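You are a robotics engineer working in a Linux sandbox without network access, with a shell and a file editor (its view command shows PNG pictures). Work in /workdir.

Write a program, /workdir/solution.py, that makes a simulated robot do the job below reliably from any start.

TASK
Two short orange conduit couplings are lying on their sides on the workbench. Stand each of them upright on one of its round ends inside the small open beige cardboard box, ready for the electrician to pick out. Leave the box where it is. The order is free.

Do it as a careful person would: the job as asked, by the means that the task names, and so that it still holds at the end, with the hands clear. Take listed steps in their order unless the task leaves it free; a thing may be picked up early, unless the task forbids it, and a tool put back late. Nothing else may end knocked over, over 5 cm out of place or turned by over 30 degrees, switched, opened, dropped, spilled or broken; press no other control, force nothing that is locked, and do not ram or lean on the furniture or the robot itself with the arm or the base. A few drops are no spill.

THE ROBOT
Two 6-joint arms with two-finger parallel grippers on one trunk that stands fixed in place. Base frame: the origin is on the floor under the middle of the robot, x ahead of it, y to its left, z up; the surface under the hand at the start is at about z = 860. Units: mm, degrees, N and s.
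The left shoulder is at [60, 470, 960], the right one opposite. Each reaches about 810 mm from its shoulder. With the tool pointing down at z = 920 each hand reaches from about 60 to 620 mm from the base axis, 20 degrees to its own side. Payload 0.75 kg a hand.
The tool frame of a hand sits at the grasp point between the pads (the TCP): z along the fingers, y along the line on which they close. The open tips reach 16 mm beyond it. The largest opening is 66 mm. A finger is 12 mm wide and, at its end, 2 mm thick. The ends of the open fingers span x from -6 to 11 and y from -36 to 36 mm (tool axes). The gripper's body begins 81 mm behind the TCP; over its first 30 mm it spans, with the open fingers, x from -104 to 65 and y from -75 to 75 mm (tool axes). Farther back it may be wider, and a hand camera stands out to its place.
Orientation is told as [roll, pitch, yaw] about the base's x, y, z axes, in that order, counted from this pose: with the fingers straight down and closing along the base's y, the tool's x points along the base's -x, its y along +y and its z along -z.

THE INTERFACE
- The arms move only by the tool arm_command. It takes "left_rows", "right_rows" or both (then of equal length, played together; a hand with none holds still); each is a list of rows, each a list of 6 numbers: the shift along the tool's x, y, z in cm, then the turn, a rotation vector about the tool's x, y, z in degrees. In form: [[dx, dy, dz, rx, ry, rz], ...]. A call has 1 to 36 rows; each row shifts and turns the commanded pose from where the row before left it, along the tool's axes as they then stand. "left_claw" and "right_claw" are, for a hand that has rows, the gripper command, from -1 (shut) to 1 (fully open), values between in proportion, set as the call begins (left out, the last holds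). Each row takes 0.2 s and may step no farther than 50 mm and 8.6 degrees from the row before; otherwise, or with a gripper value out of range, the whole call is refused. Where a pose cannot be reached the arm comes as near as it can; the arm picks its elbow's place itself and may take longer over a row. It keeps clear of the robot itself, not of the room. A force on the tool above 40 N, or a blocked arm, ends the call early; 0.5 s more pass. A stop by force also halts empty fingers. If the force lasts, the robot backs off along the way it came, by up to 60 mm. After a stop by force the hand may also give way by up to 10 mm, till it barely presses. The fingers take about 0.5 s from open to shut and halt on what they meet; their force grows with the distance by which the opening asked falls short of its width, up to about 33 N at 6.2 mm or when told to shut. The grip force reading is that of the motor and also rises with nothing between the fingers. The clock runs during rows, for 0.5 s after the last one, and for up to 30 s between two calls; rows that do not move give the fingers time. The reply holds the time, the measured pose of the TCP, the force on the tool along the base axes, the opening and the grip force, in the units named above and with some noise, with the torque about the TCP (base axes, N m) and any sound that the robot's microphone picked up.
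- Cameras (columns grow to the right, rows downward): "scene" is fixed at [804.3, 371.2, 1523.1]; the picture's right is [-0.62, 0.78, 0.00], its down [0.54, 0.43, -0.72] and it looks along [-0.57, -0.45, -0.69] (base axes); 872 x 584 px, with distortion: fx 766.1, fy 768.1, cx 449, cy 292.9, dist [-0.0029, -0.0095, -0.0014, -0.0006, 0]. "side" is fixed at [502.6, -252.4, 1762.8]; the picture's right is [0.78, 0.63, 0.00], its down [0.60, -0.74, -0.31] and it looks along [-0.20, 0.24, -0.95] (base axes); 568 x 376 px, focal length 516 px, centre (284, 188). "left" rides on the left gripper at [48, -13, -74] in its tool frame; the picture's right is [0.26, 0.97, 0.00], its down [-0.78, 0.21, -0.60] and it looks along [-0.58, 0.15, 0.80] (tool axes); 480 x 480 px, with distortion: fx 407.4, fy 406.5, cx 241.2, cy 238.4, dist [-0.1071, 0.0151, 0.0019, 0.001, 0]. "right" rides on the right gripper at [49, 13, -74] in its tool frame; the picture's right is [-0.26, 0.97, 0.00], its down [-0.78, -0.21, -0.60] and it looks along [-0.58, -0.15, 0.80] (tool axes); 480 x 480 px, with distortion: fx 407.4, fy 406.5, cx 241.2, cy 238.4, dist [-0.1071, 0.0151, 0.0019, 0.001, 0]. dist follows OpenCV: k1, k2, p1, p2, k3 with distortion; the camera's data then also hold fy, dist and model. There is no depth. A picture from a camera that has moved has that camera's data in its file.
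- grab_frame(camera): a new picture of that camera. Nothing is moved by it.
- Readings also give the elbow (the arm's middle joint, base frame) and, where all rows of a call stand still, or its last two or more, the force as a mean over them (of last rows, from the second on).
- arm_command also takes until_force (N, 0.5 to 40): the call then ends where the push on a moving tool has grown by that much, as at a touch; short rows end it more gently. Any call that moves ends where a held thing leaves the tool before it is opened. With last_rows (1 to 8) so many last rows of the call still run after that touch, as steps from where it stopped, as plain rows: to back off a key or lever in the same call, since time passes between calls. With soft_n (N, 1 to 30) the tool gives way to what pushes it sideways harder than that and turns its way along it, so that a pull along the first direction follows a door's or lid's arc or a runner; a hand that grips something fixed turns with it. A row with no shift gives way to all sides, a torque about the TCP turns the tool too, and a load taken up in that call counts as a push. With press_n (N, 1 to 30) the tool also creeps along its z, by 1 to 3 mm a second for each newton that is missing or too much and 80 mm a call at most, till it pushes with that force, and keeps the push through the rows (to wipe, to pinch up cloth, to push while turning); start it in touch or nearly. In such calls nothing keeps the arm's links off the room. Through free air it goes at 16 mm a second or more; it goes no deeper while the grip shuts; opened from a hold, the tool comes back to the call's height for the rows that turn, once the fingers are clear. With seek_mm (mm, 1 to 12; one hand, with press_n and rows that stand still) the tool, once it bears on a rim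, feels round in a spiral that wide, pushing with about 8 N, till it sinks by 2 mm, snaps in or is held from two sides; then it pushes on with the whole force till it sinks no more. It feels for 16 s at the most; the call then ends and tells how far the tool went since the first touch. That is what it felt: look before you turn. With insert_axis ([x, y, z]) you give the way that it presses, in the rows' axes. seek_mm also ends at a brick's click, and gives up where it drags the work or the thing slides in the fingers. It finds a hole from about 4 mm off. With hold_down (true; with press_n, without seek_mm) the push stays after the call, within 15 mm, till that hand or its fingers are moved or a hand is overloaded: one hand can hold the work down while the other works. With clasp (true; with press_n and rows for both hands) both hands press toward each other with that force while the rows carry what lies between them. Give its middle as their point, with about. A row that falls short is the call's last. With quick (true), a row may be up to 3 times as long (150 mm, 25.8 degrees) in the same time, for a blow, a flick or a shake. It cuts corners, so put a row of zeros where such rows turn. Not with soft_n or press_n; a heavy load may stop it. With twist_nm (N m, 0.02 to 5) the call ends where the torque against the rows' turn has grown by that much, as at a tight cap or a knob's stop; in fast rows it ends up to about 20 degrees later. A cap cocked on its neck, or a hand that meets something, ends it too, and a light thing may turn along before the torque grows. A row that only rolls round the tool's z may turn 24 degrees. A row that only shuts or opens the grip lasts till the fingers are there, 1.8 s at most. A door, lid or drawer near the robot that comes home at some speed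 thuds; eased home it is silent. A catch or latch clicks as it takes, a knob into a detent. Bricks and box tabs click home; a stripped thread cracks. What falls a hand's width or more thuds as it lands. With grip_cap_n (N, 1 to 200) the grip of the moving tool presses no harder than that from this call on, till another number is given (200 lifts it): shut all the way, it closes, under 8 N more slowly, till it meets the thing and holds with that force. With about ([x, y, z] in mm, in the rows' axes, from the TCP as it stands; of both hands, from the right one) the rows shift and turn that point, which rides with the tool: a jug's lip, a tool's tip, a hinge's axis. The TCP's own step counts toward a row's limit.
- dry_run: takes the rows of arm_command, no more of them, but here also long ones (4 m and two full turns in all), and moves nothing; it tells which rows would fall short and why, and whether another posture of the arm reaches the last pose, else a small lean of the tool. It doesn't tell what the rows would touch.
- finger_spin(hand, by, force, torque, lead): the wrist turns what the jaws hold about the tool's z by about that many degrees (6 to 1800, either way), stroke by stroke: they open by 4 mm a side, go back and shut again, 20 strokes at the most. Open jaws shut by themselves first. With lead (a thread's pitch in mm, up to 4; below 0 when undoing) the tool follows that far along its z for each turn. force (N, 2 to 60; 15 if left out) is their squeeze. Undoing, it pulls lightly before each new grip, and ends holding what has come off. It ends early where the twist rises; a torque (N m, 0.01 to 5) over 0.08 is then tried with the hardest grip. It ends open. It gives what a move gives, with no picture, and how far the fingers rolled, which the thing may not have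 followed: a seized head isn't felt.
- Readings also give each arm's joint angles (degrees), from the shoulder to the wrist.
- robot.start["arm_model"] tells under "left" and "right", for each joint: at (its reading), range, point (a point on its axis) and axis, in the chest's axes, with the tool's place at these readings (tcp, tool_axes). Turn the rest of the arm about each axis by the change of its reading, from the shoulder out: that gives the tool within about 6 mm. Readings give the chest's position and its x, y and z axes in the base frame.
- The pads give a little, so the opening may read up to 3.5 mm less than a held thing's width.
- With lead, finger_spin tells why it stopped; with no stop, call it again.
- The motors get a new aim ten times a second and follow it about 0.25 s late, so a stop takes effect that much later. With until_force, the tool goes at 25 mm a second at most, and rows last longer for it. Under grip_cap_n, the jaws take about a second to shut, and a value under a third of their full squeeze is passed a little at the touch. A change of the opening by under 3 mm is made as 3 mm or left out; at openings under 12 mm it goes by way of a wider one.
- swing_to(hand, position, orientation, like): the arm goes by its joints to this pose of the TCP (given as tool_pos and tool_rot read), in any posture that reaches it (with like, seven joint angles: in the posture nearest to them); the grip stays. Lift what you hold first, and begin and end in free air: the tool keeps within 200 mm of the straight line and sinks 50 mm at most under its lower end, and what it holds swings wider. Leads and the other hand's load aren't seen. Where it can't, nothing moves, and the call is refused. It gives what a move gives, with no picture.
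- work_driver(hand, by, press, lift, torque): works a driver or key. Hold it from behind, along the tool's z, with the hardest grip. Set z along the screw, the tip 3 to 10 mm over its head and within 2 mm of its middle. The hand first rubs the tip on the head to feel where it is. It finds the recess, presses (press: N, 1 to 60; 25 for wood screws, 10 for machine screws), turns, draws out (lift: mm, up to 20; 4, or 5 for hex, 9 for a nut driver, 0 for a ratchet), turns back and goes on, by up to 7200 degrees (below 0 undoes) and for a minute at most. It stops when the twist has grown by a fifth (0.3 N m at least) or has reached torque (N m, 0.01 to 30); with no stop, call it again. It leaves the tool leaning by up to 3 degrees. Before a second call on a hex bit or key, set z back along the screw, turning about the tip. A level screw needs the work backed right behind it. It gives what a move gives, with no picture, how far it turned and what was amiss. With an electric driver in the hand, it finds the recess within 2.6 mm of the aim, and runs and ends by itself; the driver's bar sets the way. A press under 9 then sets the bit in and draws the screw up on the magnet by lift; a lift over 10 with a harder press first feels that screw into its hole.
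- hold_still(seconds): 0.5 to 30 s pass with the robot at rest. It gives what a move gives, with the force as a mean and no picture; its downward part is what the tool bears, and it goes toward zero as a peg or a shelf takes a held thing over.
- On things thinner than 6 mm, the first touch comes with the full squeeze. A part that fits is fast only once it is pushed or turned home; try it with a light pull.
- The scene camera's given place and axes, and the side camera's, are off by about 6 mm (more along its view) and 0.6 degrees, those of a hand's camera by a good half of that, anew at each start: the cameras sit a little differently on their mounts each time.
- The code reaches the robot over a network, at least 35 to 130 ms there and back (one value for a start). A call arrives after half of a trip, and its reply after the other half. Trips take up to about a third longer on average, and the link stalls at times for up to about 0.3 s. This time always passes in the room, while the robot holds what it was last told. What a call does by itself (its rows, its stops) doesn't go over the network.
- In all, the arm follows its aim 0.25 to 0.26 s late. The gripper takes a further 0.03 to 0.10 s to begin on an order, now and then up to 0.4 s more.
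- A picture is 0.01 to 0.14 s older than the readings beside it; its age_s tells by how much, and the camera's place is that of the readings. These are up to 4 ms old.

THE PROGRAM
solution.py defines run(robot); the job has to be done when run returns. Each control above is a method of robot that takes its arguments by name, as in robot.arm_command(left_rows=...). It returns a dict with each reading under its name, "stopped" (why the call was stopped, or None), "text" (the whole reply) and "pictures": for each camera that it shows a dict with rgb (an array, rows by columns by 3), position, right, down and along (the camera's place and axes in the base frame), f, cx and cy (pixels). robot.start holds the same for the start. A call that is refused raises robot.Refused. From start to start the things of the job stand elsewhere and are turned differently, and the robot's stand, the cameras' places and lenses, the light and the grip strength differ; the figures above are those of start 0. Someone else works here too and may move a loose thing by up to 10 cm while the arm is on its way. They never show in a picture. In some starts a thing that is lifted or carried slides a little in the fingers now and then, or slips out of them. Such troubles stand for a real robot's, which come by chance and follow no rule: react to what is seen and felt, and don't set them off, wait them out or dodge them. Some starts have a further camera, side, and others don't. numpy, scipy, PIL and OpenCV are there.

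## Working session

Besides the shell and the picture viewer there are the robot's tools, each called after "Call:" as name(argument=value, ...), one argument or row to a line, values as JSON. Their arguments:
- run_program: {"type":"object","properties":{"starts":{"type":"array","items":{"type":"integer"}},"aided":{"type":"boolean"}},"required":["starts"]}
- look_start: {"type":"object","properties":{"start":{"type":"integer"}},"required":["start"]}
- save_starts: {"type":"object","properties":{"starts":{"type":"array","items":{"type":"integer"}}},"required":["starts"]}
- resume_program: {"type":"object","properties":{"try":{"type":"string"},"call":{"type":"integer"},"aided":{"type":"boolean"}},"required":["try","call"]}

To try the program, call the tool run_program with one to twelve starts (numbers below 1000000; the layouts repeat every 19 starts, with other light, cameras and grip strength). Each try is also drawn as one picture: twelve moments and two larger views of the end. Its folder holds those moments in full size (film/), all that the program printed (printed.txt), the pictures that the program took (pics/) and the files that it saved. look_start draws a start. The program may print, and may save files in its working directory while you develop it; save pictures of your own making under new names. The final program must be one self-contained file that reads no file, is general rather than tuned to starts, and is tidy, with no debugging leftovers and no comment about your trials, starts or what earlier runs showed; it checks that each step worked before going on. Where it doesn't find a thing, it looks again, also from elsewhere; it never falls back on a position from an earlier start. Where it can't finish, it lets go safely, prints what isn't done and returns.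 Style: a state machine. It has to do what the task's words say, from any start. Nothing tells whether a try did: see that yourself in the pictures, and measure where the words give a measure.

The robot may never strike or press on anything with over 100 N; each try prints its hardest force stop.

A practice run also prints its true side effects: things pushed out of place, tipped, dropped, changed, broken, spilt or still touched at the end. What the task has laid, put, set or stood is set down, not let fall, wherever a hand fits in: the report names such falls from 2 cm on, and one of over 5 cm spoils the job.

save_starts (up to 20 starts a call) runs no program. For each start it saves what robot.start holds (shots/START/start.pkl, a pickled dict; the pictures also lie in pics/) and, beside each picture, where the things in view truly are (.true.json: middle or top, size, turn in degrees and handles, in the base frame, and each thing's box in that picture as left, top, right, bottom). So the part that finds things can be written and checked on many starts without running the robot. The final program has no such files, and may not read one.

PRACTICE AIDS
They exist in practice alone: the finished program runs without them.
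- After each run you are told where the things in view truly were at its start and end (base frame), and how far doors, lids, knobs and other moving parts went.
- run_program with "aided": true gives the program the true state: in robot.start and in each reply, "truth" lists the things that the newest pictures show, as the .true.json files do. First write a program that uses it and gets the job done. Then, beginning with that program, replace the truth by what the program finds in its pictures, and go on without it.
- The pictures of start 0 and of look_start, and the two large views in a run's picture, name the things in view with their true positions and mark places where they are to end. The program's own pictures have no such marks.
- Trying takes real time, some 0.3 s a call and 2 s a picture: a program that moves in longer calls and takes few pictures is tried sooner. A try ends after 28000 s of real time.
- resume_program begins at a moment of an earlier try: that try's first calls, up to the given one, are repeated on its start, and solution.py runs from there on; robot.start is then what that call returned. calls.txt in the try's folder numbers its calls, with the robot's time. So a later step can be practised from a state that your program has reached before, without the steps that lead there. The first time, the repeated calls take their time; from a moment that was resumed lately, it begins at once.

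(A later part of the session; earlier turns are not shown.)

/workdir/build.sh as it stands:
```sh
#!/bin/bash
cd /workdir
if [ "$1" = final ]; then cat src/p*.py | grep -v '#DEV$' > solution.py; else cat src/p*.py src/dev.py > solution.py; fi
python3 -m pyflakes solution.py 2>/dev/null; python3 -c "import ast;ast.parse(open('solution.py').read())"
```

```bash
cd /workdir && cp -r src src_026 && ./build.sh final && wc -l solution.py && awk 'length>100' solution.py | wc -l && grep -n "LOG\|DEV\|truth\|open(" solution.py; sed -n 1,330p solution.py
```

```text
1731 solution.py
0
"""Stand two orange conduit couplings upright in the small cardboard box.

The arms and cameras are first calibrated against the grain of the bench.  Each
coupling is then brought to the box by a planned chain of pick-and-place steps,
every one of which is checked with the cameras.  Units: mm, degrees, base frame.
"""
from dataclasses import dataclass, replace
from itertools import product

import cv2
import numpy as np
from scipy import ndimage
from scipy.optimize import least_squares, minimize
from scipy.spatial.transform import Rotation

BENCH_Z = 860.0
BENCH_AREA = (180.0, 900.0, -620.0, 480.0)      # x and y limits of the mapped area
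WORK_AREA = (180.0, 800.0, -560.0, 480.0)       # and of the part that the hands can reach
BENCH_MIDDLE = np.array([490.0, -40.0, BENCH_Z])
RADIUS, BORE, LENGTH = 13.0, 11.0, 45.0         # a coupling: outer and inner radius, length
BOX_SIZE, BOX_WALL = (85.0, 70.0, 50.0), 3.0
BOX_INNER = np.array(BOX_SIZE[:2]) / 2 - BOX_WALL
RIM_Z, FLOOR_Z = BENCH_Z + BOX_SIZE[2], BENCH_Z + 4.0
COUPLINGS = 2
FULL_OPENING, GRIP_FORCE = 66.0, 20.0
GRIP_POINT = np.array([3.0, 0.0, 9.0])          # in the tool frame, between the finger tips
BENCH_GAP, BOX_GAP = 6.0, 3.0                   # room between an open finger and a coupling
HOVER = 64.0                                    # height of approach, clear of the box's rim
DARK = 4.05                                     # log brightness of fingers and black plastic
EDGE_PIXELS = 0.55                              # how far outlines lie inside the true edge

UP = np.array([0.0, 0.0, 1.0])
TOOL_DOWN = np.diag([-1.0, 1.0, -1.0])


# -------------------------------------------------------------------- helpers

def turn(axis, degrees):
    """Rotation matrices about the x (0), y (1) or z (2) axis."""
    angle = np.radians(degrees)
    i, j = (axis + 1) % 3, (axis + 2) % 3
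    R = np.zeros(np.shape(angle) + (3, 3))
    R[..., axis, axis] = 1
    R[..., i, i] = R[..., j, j] = np.cos(angle)
    R[..., j, i] = np.sin(angle)
    R[..., i, j] = -np.sin(angle)
    return R


def from_vector(degrees):
    return Rotation.from_rotvec(degrees, degrees=True).as_matrix()


def to_vector(R):
    return Rotation.from_matrix(R).as_rotvec(degrees=True)


def transposed(R):
    return np.swapaxes(R, -1, -2)


def apply(R, v):
    return (R @ np.asarray(v, float)[..., None])[..., 0]


def norm(v):
    return np.linalg.norm(v, axis=-1)


def heading(v):
    return np.degrees(np.arctan2(v[..., 1], v[..., 0]))


def combinations(*values):
    """Every combination of the given values, as one flat array for each."""
    return [a.ravel() for a in np.meshgrid(*values, indexing="ij")]


def blurred(image, sigma):
    return cv2.GaussianBlur(image.astype(np.float32), (0, 0), sigma)


def descend(cost, start, step):
    """The least cost near a start, by the simplex method."""
    simplex = np.vstack([start, start + step * np.eye(len(start))])
    return minimize(cost, start, method="Nelder-Mead",
                    options={"initial_simplex": simplex, "xatol": step / 15, "fatol": 1e-3})


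def frame_along(z, x):
    """Axes with this z, and their x as near to the given one as can be."""
    y = np.cross(z, x)
    if norm(y) < 0.05:
        y = np.cross(z, [1.0, 0.0, 0.0])
    y = y / norm(y)
    return np.column_stack([np.cross(y, z), y, z])


def tool_axes(azimuth, tilt, roll):
    """The tool leaning by tilt from straight down toward azimuth, rolled about its z."""
    return turn(2, azimuth) @ turn(1, -np.asarray(tilt)) @ TOOL_DOWN @ turn(2, roll)


# ----------------------------------------------------------------------- arms

def finger_points(opening):
    """Points along the four edges of each wedge-shaped finger, in the tool frame."""
    z = np.array([16, 12, 8, 4, 0, -4, -8, -12, -17, -23, -30, -38, -47, -57, -68])
    stations = [-70, -55, -30, -10, 0, 10, 16]
    half = np.interp(z, stations, [32, 32, 23, 14, 10, 7, 6])
    middle = np.interp(z, stations, [0, 0, 0, 1, 2, 3, 3])
    thick = np.interp(z, stations, [30, 30, 25, 15, 9.5, 4.5, 2])
    return [np.vstack([np.column_stack([middle + edge * half, side * (opening / 2 + back), z])
                       for edge in (-1, 1) for back in (0 * thick, thick)]) for side in (-1, 1)]


class Arm:
    """Kinematics, calibration and friction-compensated motion of one arm."""

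    ROW_MM, ROW_DEGREES, ROW_JOINT, ROWS_PER_CALL = 45.0, 8.3, 12.0, 36
    STILL = [0.0] * 6
    PARKED = np.array([20.0, -35.0, 115.0, 0.0, 95.0, 0.0])

    def __init__(self, robot, name):
        self.robot, self.name = robot, name
        model = robot.start["arm_model"][name]
        self.joints = np.any(model["axis"], axis=1)
        at, axis, point, limits = (np.array(model[key], float)[self.joints]
                                   for key in ("at", "axis", "point", "range"))
        upper, fore, hand = point[2] - point[1], point[4] - point[2], model["tcp"] - point[4]
        self.shoulder = point[1] + robot.start["chest position"]
        self.upper, self.fore, self.hand = norm(upper), norm(fore), norm(hand)
        outward = np.cross(axis[1], UP)
        self.crank = np.degrees(np.arctan2(upper @ outward, upper[2])) - at[1]
        self.sign = np.sign([axis[0] @ UP, 1, 1, axis[3] @ fore, 1, axis[5] @ hand])
        self.side = np.sign(self.shoulder[1])
        self.low, self.high = limits[:, 0] + 5, limits[:, 1] - 5
        self.low[2] = self.crank + 29       # the elbow never straightens
        self.low[4] = 10                    # nor does the wrist
        self.errors = np.zeros(18)          # joint zeros, arm base, camera mount
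        self.read(robot.start)
        self.aim = self.q.copy()            # the commanded pose, as joint angles
        self.trim = np.zeros(6)             # lag that the friction model has missed
        p, R = self.nominal(self.q)
        camera = View(robot.start["pictures"][name])
        self.mount = R.T @ (camera.t - p), R.T @ camera.R

    # kinematics

    def links(self, q):
        """Elbow, wrist, TCP and tool axes of the ideal arm."""
        a = np.moveaxis(np.asarray(q) * self.sign, -1, 0)
        waist = turn(2, a[0])
        elbow = self.shoulder + self.upper * (waist @ turn(1, a[1] + self.crank))[..., 2]
        R = waist @ turn(1, a[1] + a[2])
        wrist = elbow + self.fore * R[..., 2]
        R = R @ turn(2, a[3]) @ turn(1, a[4]) @ turn(2, a[5])
        return elbow, wrist, wrist + self.hand * R[..., 2], R

    def nominal(self, q):
        return self.links(q)[2:]

    def nominal_joints(self, p, R):
        """Joint angles of the ideal arm, elbow up and wrist bent forward."""
        w = p - self.hand * R[..., 2] - self.shoulder
        d, a, b = norm(w), self.upper, self.fore
        bend = np.degrees(np.arccos(np.clip((d * d - a * a - b * b) / (2 * a * b), -1, 1)))
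        lean = np.degrees(np.arctan2(norm(w[..., :2]), w[..., 2])
                          - np.arccos(np.clip((a * a + d * d - b * b) / (2 * a * d), -1, 1)))
        M = transposed(turn(2, heading(w)) @ turn(1, lean + bend)) @ R
        q = [heading(w), lean - self.crank, bend + self.crank, heading(M[..., 2]),
             np.degrees(np.arccos(np.clip(M[..., 2, 2], -1, 1))),
             np.degrees(np.arctan2(M[..., 2, 1], -M[..., 2, 0]))]
        return np.stack(q, -1) * self.sign

    def pose(self, q=None):
        """Where the tool truly is at these readings."""
        p, R = self.nominal((self.q if q is None else q) + self.errors[:6])
        base = from_vector(self.errors[9:12])
        return (p - self.shoulder) @ base.T + self.shoulder + self.errors[6:9], base @ R

    def solve(self, p, R):
        """The readings at which the tool truly has this pose."""
        base = from_vector(self.errors[9:12])
        p = (p - self.errors[6:9] - self.shoulder) @ base + self.shoulder
        return self.nominal_joints(p, base.T @ R) - self.errors[:6]

    def allows(self, q):
        inside = ((q > self.low) & (q < self.high)).all(-1)
        return inside & (abs(q[..., 3]) < 110) & (abs(q[..., 0]) < 100)

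    def camera(self, p, R):
        """Place and axes of the hand camera when the tool has this pose."""
        return (p + R @ (self.mount[0] + self.errors[12:15]),
                R @ from_vector(self.errors[15:]) @ self.mount[1])

    def joints_of_view(self, view):
        R = view.R @ self.mount[1].T
        return self.nominal_joints(view.t - R @ self.mount[0], R)

    # motion

    def read(self, reply):
        R = Rotation.from_euler("xyz", reply[self.name + "_tool_rot"], degrees=True).as_matrix()
        self.q = self.nominal_joints(np.array(reply[self.name + "_tool_pos"]), R @ TOOL_DOWN)
        self.width = reply[self.name + "_width"]

    def lead(self, q, way):
        """How far the command must lie ahead of joints that turn this way (-1, 0 or 1)."""
        _, wrist, tcp, _ = self.links(q)
        load = norm(((wrist + tcp) / 2 - self.shoulder)[:2]) / 500
        sag = np.array([0, 0.2 - 1.6 * load, -0.38, 0, 0, 0])
        friction = np.array([0.13, 0.2 + 0.92 * load, 0.48, 0.15, 0.26, 0.2])
        return sag + way * friction + self.trim

    def anchor(self):
        """Make the commanded pose known again, without moving."""
        self.trim = np.zeros(6)
        self.aim = self.q + self.lead(self.q, 0)
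        p, R = self.nominal(self.aim)
        like = np.zeros(len(self.joints))
        like[self.joints] = self.q
        angles = Rotation.from_matrix(R @ TOOL_DOWN).as_euler("xyz", degrees=True)
        try:
            self.read(self.robot.swing_to(hand=self.name, position=p.tolist(),
                                          orientation=angles.tolist(), like=like.tolist()))
        except self.robot.Refused:
            self.aim = self.q.copy()

    def rows_to(self, aim):
        """Rows that lead the commanded pose to aim along a line in joint space."""
        count = 1
        while True:
            p, R = self.nominal(np.linspace(self.aim, aim, count + 1))
            shifts = apply(transposed(R[:-1]), np.diff(p, axis=0))
            turns = to_vector(transposed(R[:-1]) @ R[1:])
            excess = max(norm(shifts).max() / self.ROW_MM, norm(turns).max() / self.ROW_DEGREES,
                         abs(aim - self.aim).max() / count / self.ROW_JOINT)
            if excess <= 1:
                self.aim = aim
                return np.hstack([shifts / 10, turns]).tolist()
            count = max(count + 1, int(count * excess))

    def send(self, rows, **options):
        """Play rows; False if the robot cut them short."""
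        for first in range(0, len(rows), self.ROWS_PER_CALL):
            part = rows[first:first + self.ROWS_PER_CALL]
            reply = self.robot.arm_command(**{self.name + "_rows": part}, **options)
            self.read(reply)
            if reply["stopped"] or "out of reach" in reply["text"]:
                self.anchor()
                return False
        return True

    def follow(self, path):
        """Go through joint positions, leading each joint by its lag."""
        self.trim = self.trim * np.exp(-abs(path[-1] - self.q).max() / 40)
        rows, mark = [], self.q
        for q in path:
            way = np.sign(q - mark) * (abs(q - mark) > 0.07)
            mark = np.where(way, q, mark)
            rows += self.rows_to(q + self.lead(q, way))
        if not self.send(rows + [self.STILL]):
            return False
        self.trim = np.clip(self.trim + 0.6 * abs(way) * (path[-1] - self.q), -0.8, 0.8)
        return True

    def slide(self, p, R, step=10.0):
        """Move the tool along a straight line."""
        here, axes = self.pose()
        swing = to_vector(axes.T @ R)
        count = int(max(norm(p - here) / step, norm(swing) / 6)) + 1
        share = np.linspace(0, 1, count + 1)[1:, None]
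        return self.follow(self.solve(here + share * (p - here), axes @ from_vector(share * swing)))

    def settle(self, p, R, tolerance=1.2, weights=(1, 1, 0.5)):
        """Correct what friction has left of the error; False if too much remains."""
        for _ in range(5):
            here, axes = self.pose()
            askew = norm(to_vector(axes.T @ R)) > 1.2
            if norm((here - p) * weights) < tolerance and not askew:
                return True
            if not self.follow([self.solve(p, R if askew else axes)]):
                return False
        return norm((self.pose()[0] - p) * weights) < 2 * tolerance + 1

    def open_to(self, width):
        claw = float(np.clip(2 * width / FULL_OPENING - 1, -1, 1))
        return self.send([self.STILL] * 3, **{self.name + "_claw": claw})

    def grip(self):
        return self.send([self.STILL] * 5, grip_cap_n=GRIP_FORCE, **{self.name + "_claw": -1.0})

    def look(self):
        view = View(self.robot.grab_frame(camera=self.name)["pictures"][self.name], self)
        view.place()
        return view

    # shape

    def shape(self, opening):
        """Balls (centres in the tool frame, radii) that outline the hand; fingers come first."""
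        rail = [(x, y, -90, 17) for x in (-20, 20) for y in (-60, -36, -12, 12, 36, 60)]
        housing = [(x, y, z, 17) for x, z in ((-94, -111), (-94, -132), (-68, -108), (-45, -105))
                   for y in (-12, 12)]
        camera = [(*(self.mount[0] + [3, 0, -9]), 16)]
        wrist = [(-5, 0, -125, 42), (0, 0, -165, 42), (0, 0, -200, 48)]
        body = np.array(rail + housing + camera + wrist, float)
        fingers = np.vstack(finger_points(opening))
        return np.vstack([fingers, body[:, :3]]), np.append(np.zeros(len(fingers)), body[:, 3])


# -------------------------------------------------------------------- cameras

class View:
    """A picture with the lens and pose of its camera."""

    def __init__(self, picture, arm=None):
        self.rgb = np.asarray(picture["rgb"])
        self.focal = np.array([picture["f"], picture.get("fy", picture["f"])], float)
        self.centre = np.array([picture["cx"], picture["cy"]], float)
        self.dist = np.array(picture.get("dist", np.zeros(5)), float)
        u, _, v = np.linalg.svd(np.array([picture[k] for k in ("right", "down", "along")]).T)
        self.t, self.R = np.array(picture["position"], float), u @ v
        self.told = self.t, self.R
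        self.arm = arm
        self.q = arm.joints_of_view(self) if arm else None
        self.fingers = self.finger_mask()
        self.log = np.log(blurred(self.rgb, 0.7) + 6)
        self.grey = self.log.mean(2)
```

```bash
cd /workdir && sed -n 330,730p solution.py
```

```text
        self.grey = self.log.mean(2)
        self.wood, self.orange = self.colours()

    def place(self, error=None):
        """Put the camera where the calibration says it is."""
        if self.arm:
            self.t, self.R = self.arm.camera(*self.arm.pose(self.q))
        else:
            self.t, self.R = self.told[0] + error[:3], from_vector(error[3:]) @ self.told[1]

    def project(self, points):
        """Pixels of points; far outside the picture for those not in front of it."""
        c = (points - self.t) @ self.R
        depth = np.maximum(c[..., 2], 1e-3)
        x, y = c[..., 0] / depth, c[..., 1] / depth
        r = np.minimum(x * x + y * y, 2.0)
        k1, k2, p1, p2, k3 = self.dist
        gain = 1 + r * (k1 + r * (k2 + r * k3))
        near = r < 2.0
        u = x * gain + near * (2 * p1 * x * y + p2 * (r + 2 * x * x))
        v = y * gain + near * (2 * p2 * x * y + p1 * (r + 2 * y * y))
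        return np.clip(np.stack([u, v], -1) * self.focal + self.centre, -9999, 9999)

    def faces(self, point, border=0):
        """Whether a point falls in the picture, so many pixels from its border."""
        pixel = self.project(point)
        return bool(((pixel > border) & (pixel < np.array(self.grey.shape[::-1]) - border)).all())

    def is_steep(self, points, sine=0.4):
        """Whether the camera looks down on points rather than across them."""
        return self.t[2] - points[..., 2] > sine * norm(points - self.t)

    def rays(self, pixels):
        """Lines of sight in the camera's own axes."""
        flat = ((np.asarray(pixels, float) - self.centre) / self.focal).reshape(-1, 1, 2)
        flat = cv2.undistortPoints(flat, np.eye(3), self.dist).reshape(-1, 2)
        return np.column_stack([flat, np.ones(len(flat))])

    def on_level(self, pixels, z):
        d = self.rays(pixels) @ self.R.T
        return self.t + d * ((z - self.t[2]) / np.minimum(d[:, 2], -1e-3))[:, None]

    def sample(self, image, points, outside=0):
        """Values of an image at a two-dimensional array of points in the room."""
        pixels = self.project(points).astype(np.float32)
        return cv2.remap(image.astype(np.float32), pixels, None, cv2.INTER_LINEAR,
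                         borderValue=(outside,) * 3)

    def finger_mask(self):
        """Where a hand's camera may see its own fingers."""
        mask = np.zeros(self.rgb.shape[:2], np.uint8)
        if self.arm:
            p, R = self.arm.nominal(self.q)
            for finger in finger_points(self.arm.width):
                points = p + finger @ R.T
                pixels = self.project(points[(points - self.t) @ self.R[:, 2] > 10])
                cv2.fillConvexPoly(mask, cv2.convexHull(pixels.astype(np.int32)), 1)
        return cv2.dilate(mask, np.ones((25, 25))) > 0

    def window(self, hidden):
        """The line of sight, in the camera's axes, farthest from the fingers and a hidden part."""
        room = ndimage.distance_transform_edt(np.pad(~(self.fingers | hidden), 1))[1:-1, 1:-1]
        ray = self.rays(np.unravel_index(room.argmax(), room.shape)[::-1])[0]
        return ray / norm(ray)

    def colours(self):
        """Masks of wood or cardboard and of orange, judged against the bench's own hue."""
        red = self.log[..., 0] - self.log[..., 1]
        yellow = self.log[..., 1] - self.log[..., 2]
        warm = (red > 0.02) & (red < 0.5) & (yellow > 0.17) & (yellow < 0.65) & (self.grey > 4.2)
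        hue = (np.median(red[warm]), np.median(yellow[warm])) if warm.sum() > 2000 else (0.2, 0.33)
        red, yellow = red - hue[0], yellow - hue[1]
        wood = (abs(red) < 0.13) & (yellow > -0.15) & (yellow < 0.33) & (self.grey > 3.6)
        orange = (red > 0.27) & (yellow > -0.1) & (self.log[..., 0] > 4.0)
        return (wood & ~(self.fingers & (self.grey < 4.45)),
                orange & ~(self.fingers & (self.log[..., 0] < 4.5)))


class Grid:
    """Square cells over the bench; rows run along x and columns along y."""

    def __init__(self, step, area=BENCH_AREA):
        self.step, self.origin = step, np.array([area[0], area[2]])
        self.x, self.y = np.meshgrid(np.arange(area[0], area[1], step),
                                     np.arange(area[2], area[3], step), indexing="ij")

    def points(self, z):
        return np.stack([self.x, self.y, np.full(self.x.shape, float(z))], -1)

    def place(self, cells):
        return self.origin + self.step * np.asarray(cells)


# ---------------------------------------------------------------- calibration

def grain_features(view):
    """Distinct spots of wood grain: places on the bench, descriptors, lines of sight."""
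    grid = Grid(0.8)
    points = grid.points(BENCH_Z)
    usable = (view.sample(view.wood, points) > 0.9) & view.is_steep(points, 0.38)
    usable = cv2.erode(usable.astype(np.uint8), np.ones((11, 11)))
    if usable.sum() < 3000:
        return None
    left, top, width, height = cv2.boundingRect(usable)
    window = np.s_[top:top + height, left:left + width]
    grey = view.sample(view.grey, points[window])
    grain = blurred(grey, 0.8) - blurred(grey, 7)
    grain = np.clip(128 + 900 * grain, 0, 255).astype(np.uint8)
    detector = cv2.SIFT_create(contrastThreshold=0.02, enable_precise_upscale=True)
    keys = sorted(detector.detect(grain, usable[window]), key=lambda k: -k.response)[:1500]
    keys = list({key.pt: key for key in keys}.values())
    if len(keys) < 20:
        return None
    for key in keys:
        key.angle = 0
    keys, descriptors = detector.compute(grain, keys)
    xy = grid.place(np.array([key.pt[::-1] for key in keys]) + (top, left))
    spots = np.column_stack([xy, np.full(len(xy), BENCH_Z)])
    return xy, descriptors, view.rays(view.project(spots))


def match_grain(first, second):
    """Lines of sight to the same spots of the bench in two views."""
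    pairs = [(a.queryIdx, a.trainIdx)
             for a, b in cv2.BFMatcher().knnMatch(first[1], second[1], k=2)
             if a.distance < 0.8 * b.distance]
    pairs = np.array(pairs, int).reshape(-1, 2)
    pairs = pairs[norm(first[0][pairs[:, 0]] - second[0][pairs[:, 1]]) < 90]
    if len(pairs) < 12:
        return None
    _, good = cv2.findHomography(first[0][pairs[:, 0]], second[0][pairs[:, 1]], cv2.RANSAC, 1.2)
    if good is None or good.sum() < 12:
        return None
    pairs = pairs[good.ravel() > 0]
    pairs = pairs[::len(pairs) // 30 + 1]
    return first[2][pairs[:, 0]], second[2][pairs[:, 1]]


class Calibration:
    """Finds the errors of arms and cameras that make all views of the bench agree."""

    ARM_SPREAD = np.array([1.2, 0.6, 0.6, 2.5, 2.5, 2.5] + [2.0] * 3 + [0.4] * 3
                          + [2.5] * 3 + [0.3] * 3)
    SCENE_SPREAD = np.array([8.0] * 3 + [0.8] * 3)

    def __init__(self, arms):
        self.arms = arms
        self.scene_error = np.zeros(6)
        self.views, self.features, self.matches = [], [], []
        self.agreeing = np.zeros(0, int)

    def add(self, view):
        features = grain_features(view)
        for i, other in enumerate(self.features):
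            rays = features and other and match_grain(features, other)
            if rays:
                self.matches.append((len(self.views), i) + rays)
        self.views.append(view)
        self.features.append(features)

    def adopt(self, x):
        for i, arm in enumerate(self.arms):
            arm.errors = x[18 * i:18 * i + 18].copy()
        self.scene_error = x[-6:].copy()
        for view in self.views:
            view.place(self.scene_error)

    def solve(self):
        self.agreeing = np.zeros(len(self.views), int)
        if not self.matches:
            return
        i, j = (np.concatenate([[m[k]] * len(m[2]) for m in self.matches]) for k in (0, 1))
        a, b = (np.vstack([m[k] for m in self.matches]) for k in (2, 3))
        spread = np.concatenate([self.ARM_SPREAD] * len(self.arms) + [self.SCENE_SPREAD])

        def misses(x):
            self.adopt(x)
            t, R = np.array([v.t for v in self.views]), np.array([v.R for v in self.views])
            d = apply(R[i], a)
            spots = t[i] + d * ((BENCH_Z - t[i, 2]) / d[:, 2])[:, None]
            seen = apply(transposed(R[j]), spots - t[j])
            return (seen[:, :2] / seen[:, 2:] - b[:, :2]) * 400

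        x = np.concatenate([arm.errors for arm in self.arms] + [self.scene_error])
        for scale in (30.0, 5.0, 1.5, 0.7, 0.7):
            weight = 1 / np.sqrt(1 + (norm(misses(x))[:, None] / scale) ** 2)
            x = least_squares(lambda x: np.append(misses(x) * weight, x / spread), x,
                              x_scale=spread, method="lm", max_nfev=3 * len(x)).x
        good = norm(misses(x)) < 1.5
        self.agreeing = np.bincount(np.append(i[good], j[good]), minlength=len(self.views))

    def trusted_views(self, arm=None):
        return [view for view, count in zip(self.views, self.agreeing)
                if count >= 25 and (arm is None or view.arm is arm)]


# --------------------------------------------------------------------- things

@dataclass
class Box:
    xy: np.ndarray
    yaw: float
    evidence: float = 0.0       # how well the pictures bear out this place, from 0 to 1

    @property
    def sure(self):
        return self.evidence > 0.52

    @property
    def centre(self):
        return np.append(self.xy, BENCH_Z + BOX_SIZE[2] / 2)

    def near(self, other):
        return norm(self.xy - other.xy) < 4 and abs((self.yaw - other.yaw + 90) % 180 - 90) < 5

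    def local(self, points):
        return (points - np.append(self.xy, BENCH_Z)) @ turn(2, self.yaw)

    def world(self, points):
        return points @ turn(2, self.yaw).T + np.append(self.xy, BENCH_Z)

    def corners(self, half, height):
        signs = np.array([[1, 1], [-1, 1], [-1, -1], [1, -1]])
        return self.world(np.column_stack([signs * half, np.full(4, height)]))

    def contains(self, point):
        return bool((abs(self.local(point)[:2]) < BOX_INNER).all())

    def distance(self, points):
        """Distance from points to the box as a solid block."""
        local = self.local(points)
        over = abs(local[..., :2]) - BOX_INNER - BOX_WALL
        beside = solid_distance(over[..., 0], over[..., 1])
        return solid_distance(beside, local[..., 2] - BOX_SIZE[2])

    def room_inside(self, points):
        """Distance from points to the box as a pit whose edge is the rim."""
        local = self.local(points)
        within = (BOX_INNER - abs(local[..., :2])).min(-1)
        return solid_distance(within, local[..., 2] - BOX_SIZE[2])

    def hides(self, eye, points):
        """Whether a wall stands between the eye and each point."""
        eye, end = self.local(eye), self.local(points)
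        rise = np.maximum(BOX_SIZE[2] - end[:, 2:], 0) / np.maximum(eye[2] - end[:, 2:], 1e-3)
        start, way = end[:, :2], (eye - end)[:, :2] * np.minimum(rise, 1)
        within = (abs(start) < BOX_INNER).all(1) & (abs(start + way) < BOX_INNER).all(1)
        way = np.where(abs(way) < 1e-6, 1e-6, way)
        cuts = (np.array([-1, 1])[:, None, None] * (BOX_INNER + BOX_WALL) - start) / way
        crosses = np.maximum(cuts.min(0).max(1), 0) < np.minimum(cuts.max(0).min(1), 1)
        return crosses & ~within & (end[:, 2] < BOX_SIZE[2])


@dataclass
class Coupling:
    centre: np.ndarray
    axis: np.ndarray

    @property
    def upright(self):
        return abs(self.axis[2]) > np.cos(np.radians(2.5))

    def rings(self, stations, radius, count):
        """Circles of points round the axis."""
        angle, along = combinations(np.arange(count) * 2 * np.pi / count, stations)
        local = np.column_stack([radius * np.cos(angle), radius * np.sin(angle), along])
        return self.centre + local @ frame_along(self.axis, UP).T

    def rims(self):
        return self.rings([-LENGTH / 2, LENGTH / 2], RADIUS + 0.3, 24)

    def filling(self):
        return self.rings(np.linspace(-0.45, 0.45, 6) * LENGTH, 0.88 * RADIUS, 8)

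    def distance(self, points):
        along = (points - self.centre) @ self.axis
        across = norm(points - self.centre - along[..., None] * self.axis)
        return solid_distance(across - RADIUS, abs(along) - LENGTH / 2)

    def near(self, other):
        parallel = norm(np.cross(self.axis, other.axis)) < 0.09
        return parallel and norm(self.centre - other.centre) < 3.5

    def moved(self, p, R):
        return Coupling(p + R @ self.centre, R @ self.axis)

    def seen_from(self, p, R):
        return Coupling((self.centre - p) @ R, self.axis @ R)


def solid_distance(a, b):
    """Distance to the solid in which both of two signed distances are negative."""
    return np.hypot(np.maximum(a, 0), np.maximum(b, 0)) + np.minimum(np.maximum(a, b), 0)


def lying(x, y, yaw, level=BENCH_Z):
    return Coupling(np.array([x, y, level + RADIUS]), turn(2, yaw)[:, 0])


def standing(x, y, level=BENCH_Z):
    return Coupling(np.array([x, y, level + LENGTH / 2]), UP)


# ------------------------------------------------------------ finding the box

def search_box(views):
    """The place where the box's light rim round its darker inside shows best."""
    grid = Grid(1.5, WORK_AREA)
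    points = grid.points(RIM_Z)
    slopes, seen = np.zeros(grid.x.shape + (2,), np.float32), np.zeros(grid.x.shape, np.float32)
    for view in views:
        grey = blurred(view.sample(view.grey, points), 0.7)
        card = cv2.erode((view.sample(view.wood, points) > 0.5).astype(np.uint8), np.ones((3, 3)))
        slope = np.stack(np.gradient(grey), -1)
        slopes += slope * (card / np.hypot(norm(slope), 0.05))[..., None]
        seen += card
    slopes /= np.maximum(seen, 1 + 0.15 * (len(views) - 1))[..., None]
    half = BOX_INNER / grid.step
    best = (-1.0, None)
    for yaw in np.arange(0, 180, 4.0):
        axes = turn(2, yaw)[:2, :2].T
        sides = []
        for k in (0, 1):
            across = (slopes @ axes[k]).astype(np.float32)
            for sign in (-1, 1):
                line = (sign * half[k] * axes[k]
                        + np.linspace(-0.92, 0.92, 14)[:, None] * half[1 - k] * axes[1 - k])
                sides.append(sign * shifted_mean(across, np.rint(line).astype(int)))
        score = rim_score(np.array(sides))
        cell = np.unravel_index(score.argmax(), score.shape)
        if score[cell] > best[0]:
            best = (score[cell], Box(grid.place(cell), yaw))
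    return best[1]


def shifted_mean(image, shifts):
    pad = abs(shifts).max()
    padded, (rows, columns) = np.pad(image, pad), image.shape
    return sum(padded[i:i + rows, j:j + columns] for i, j in shifts + pad) / len(shifts)


def rim_score(sides):
    return 0.6 * sides.mean(0) + 0.4 * sides.min(0)


def rim_edges(box, views):
    """For each side, how strongly the rim's inner edge shows, and how much of it is in view."""
    along = np.linspace(-0.9, 0.9, 20)
    normals = np.array([[1, 0], [-1, 0], [0, 1], [0, -1]])[:, None]
    edge = (normals + along[:, None] * normals[..., ::-1]) * BOX_INNER
    strength, count = np.zeros(4), np.zeros(4)
    for view in views:
        grey, card = [], 1
        for offset in (-1.2, 1.2):
            points = box.world(np.dstack([edge + offset * normals, np.full((4, 20), BOX_SIZE[2])]))
            grey.append(view.sample(view.grey, points))
            card = card * view.sample(view.wood, points)
        rise = grey[1] - grey[0]
        strength += (card * rise / np.hypot(rise, 0.25)).sum(1)
        count += card.sum(1)
    return strength / np.maximum(count, 8 * min(len(views), 4)), count / (20 * len(views))


def refine_box(box, views):
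    """The best fit near this one."""
    def cost(x):
        return -rim_edges(Box(x[:2], x[2]), views)[0].mean()

    offsets = np.column_stack(combinations(range(-8, 9, 2), range(-8, 9, 2), [-3, 0, 3]))
    fit = descend(cost, min(np.append(box.xy, box.yaw) + offsets, key=cost), 1.0)
    return Box(fit.x[:2], fit.x[2], -fit.fun)


def find_box(views, last=None):
    """The likeliest place of the box; where it was last seen it gets the benefit of the doubt."""
    fits = [refine_box(last, views)] if last else []
    if not fits or fits[0].evidence < 0.5:
        fits.append(refine_box(search_box(views), views))
    for fit in fits:
        fit.evidence += 0.15 * bool(last and last.near(fit))
    return max(fits, key=lambda fit: fit.evidence)


# ------------------------------------------------------- finding the couplings

def silhouette(view, coupling):
    return cv2.convexHull(view.project(coupling.rims()).astype(np.float32))[:, 0]


def beyond(polygon, pixels):
    """Signed distance of pixels from a convex polygon, positive outside."""
    edges = np.roll(polygon, -1, 0) - polygon
    normals = edges[:, ::-1] * [1, -1] / np.maximum(norm(edges), 1e-6)[:, None]
    return (pixels @ normals.T - (polygon * normals).sum(1)).max(1)


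def mm_per_pixel(view, point):
    return max((point - view.t) @ view.R[:, 2], 30.0) / view.focal[0]


def covered(view, couplings, margin):
```

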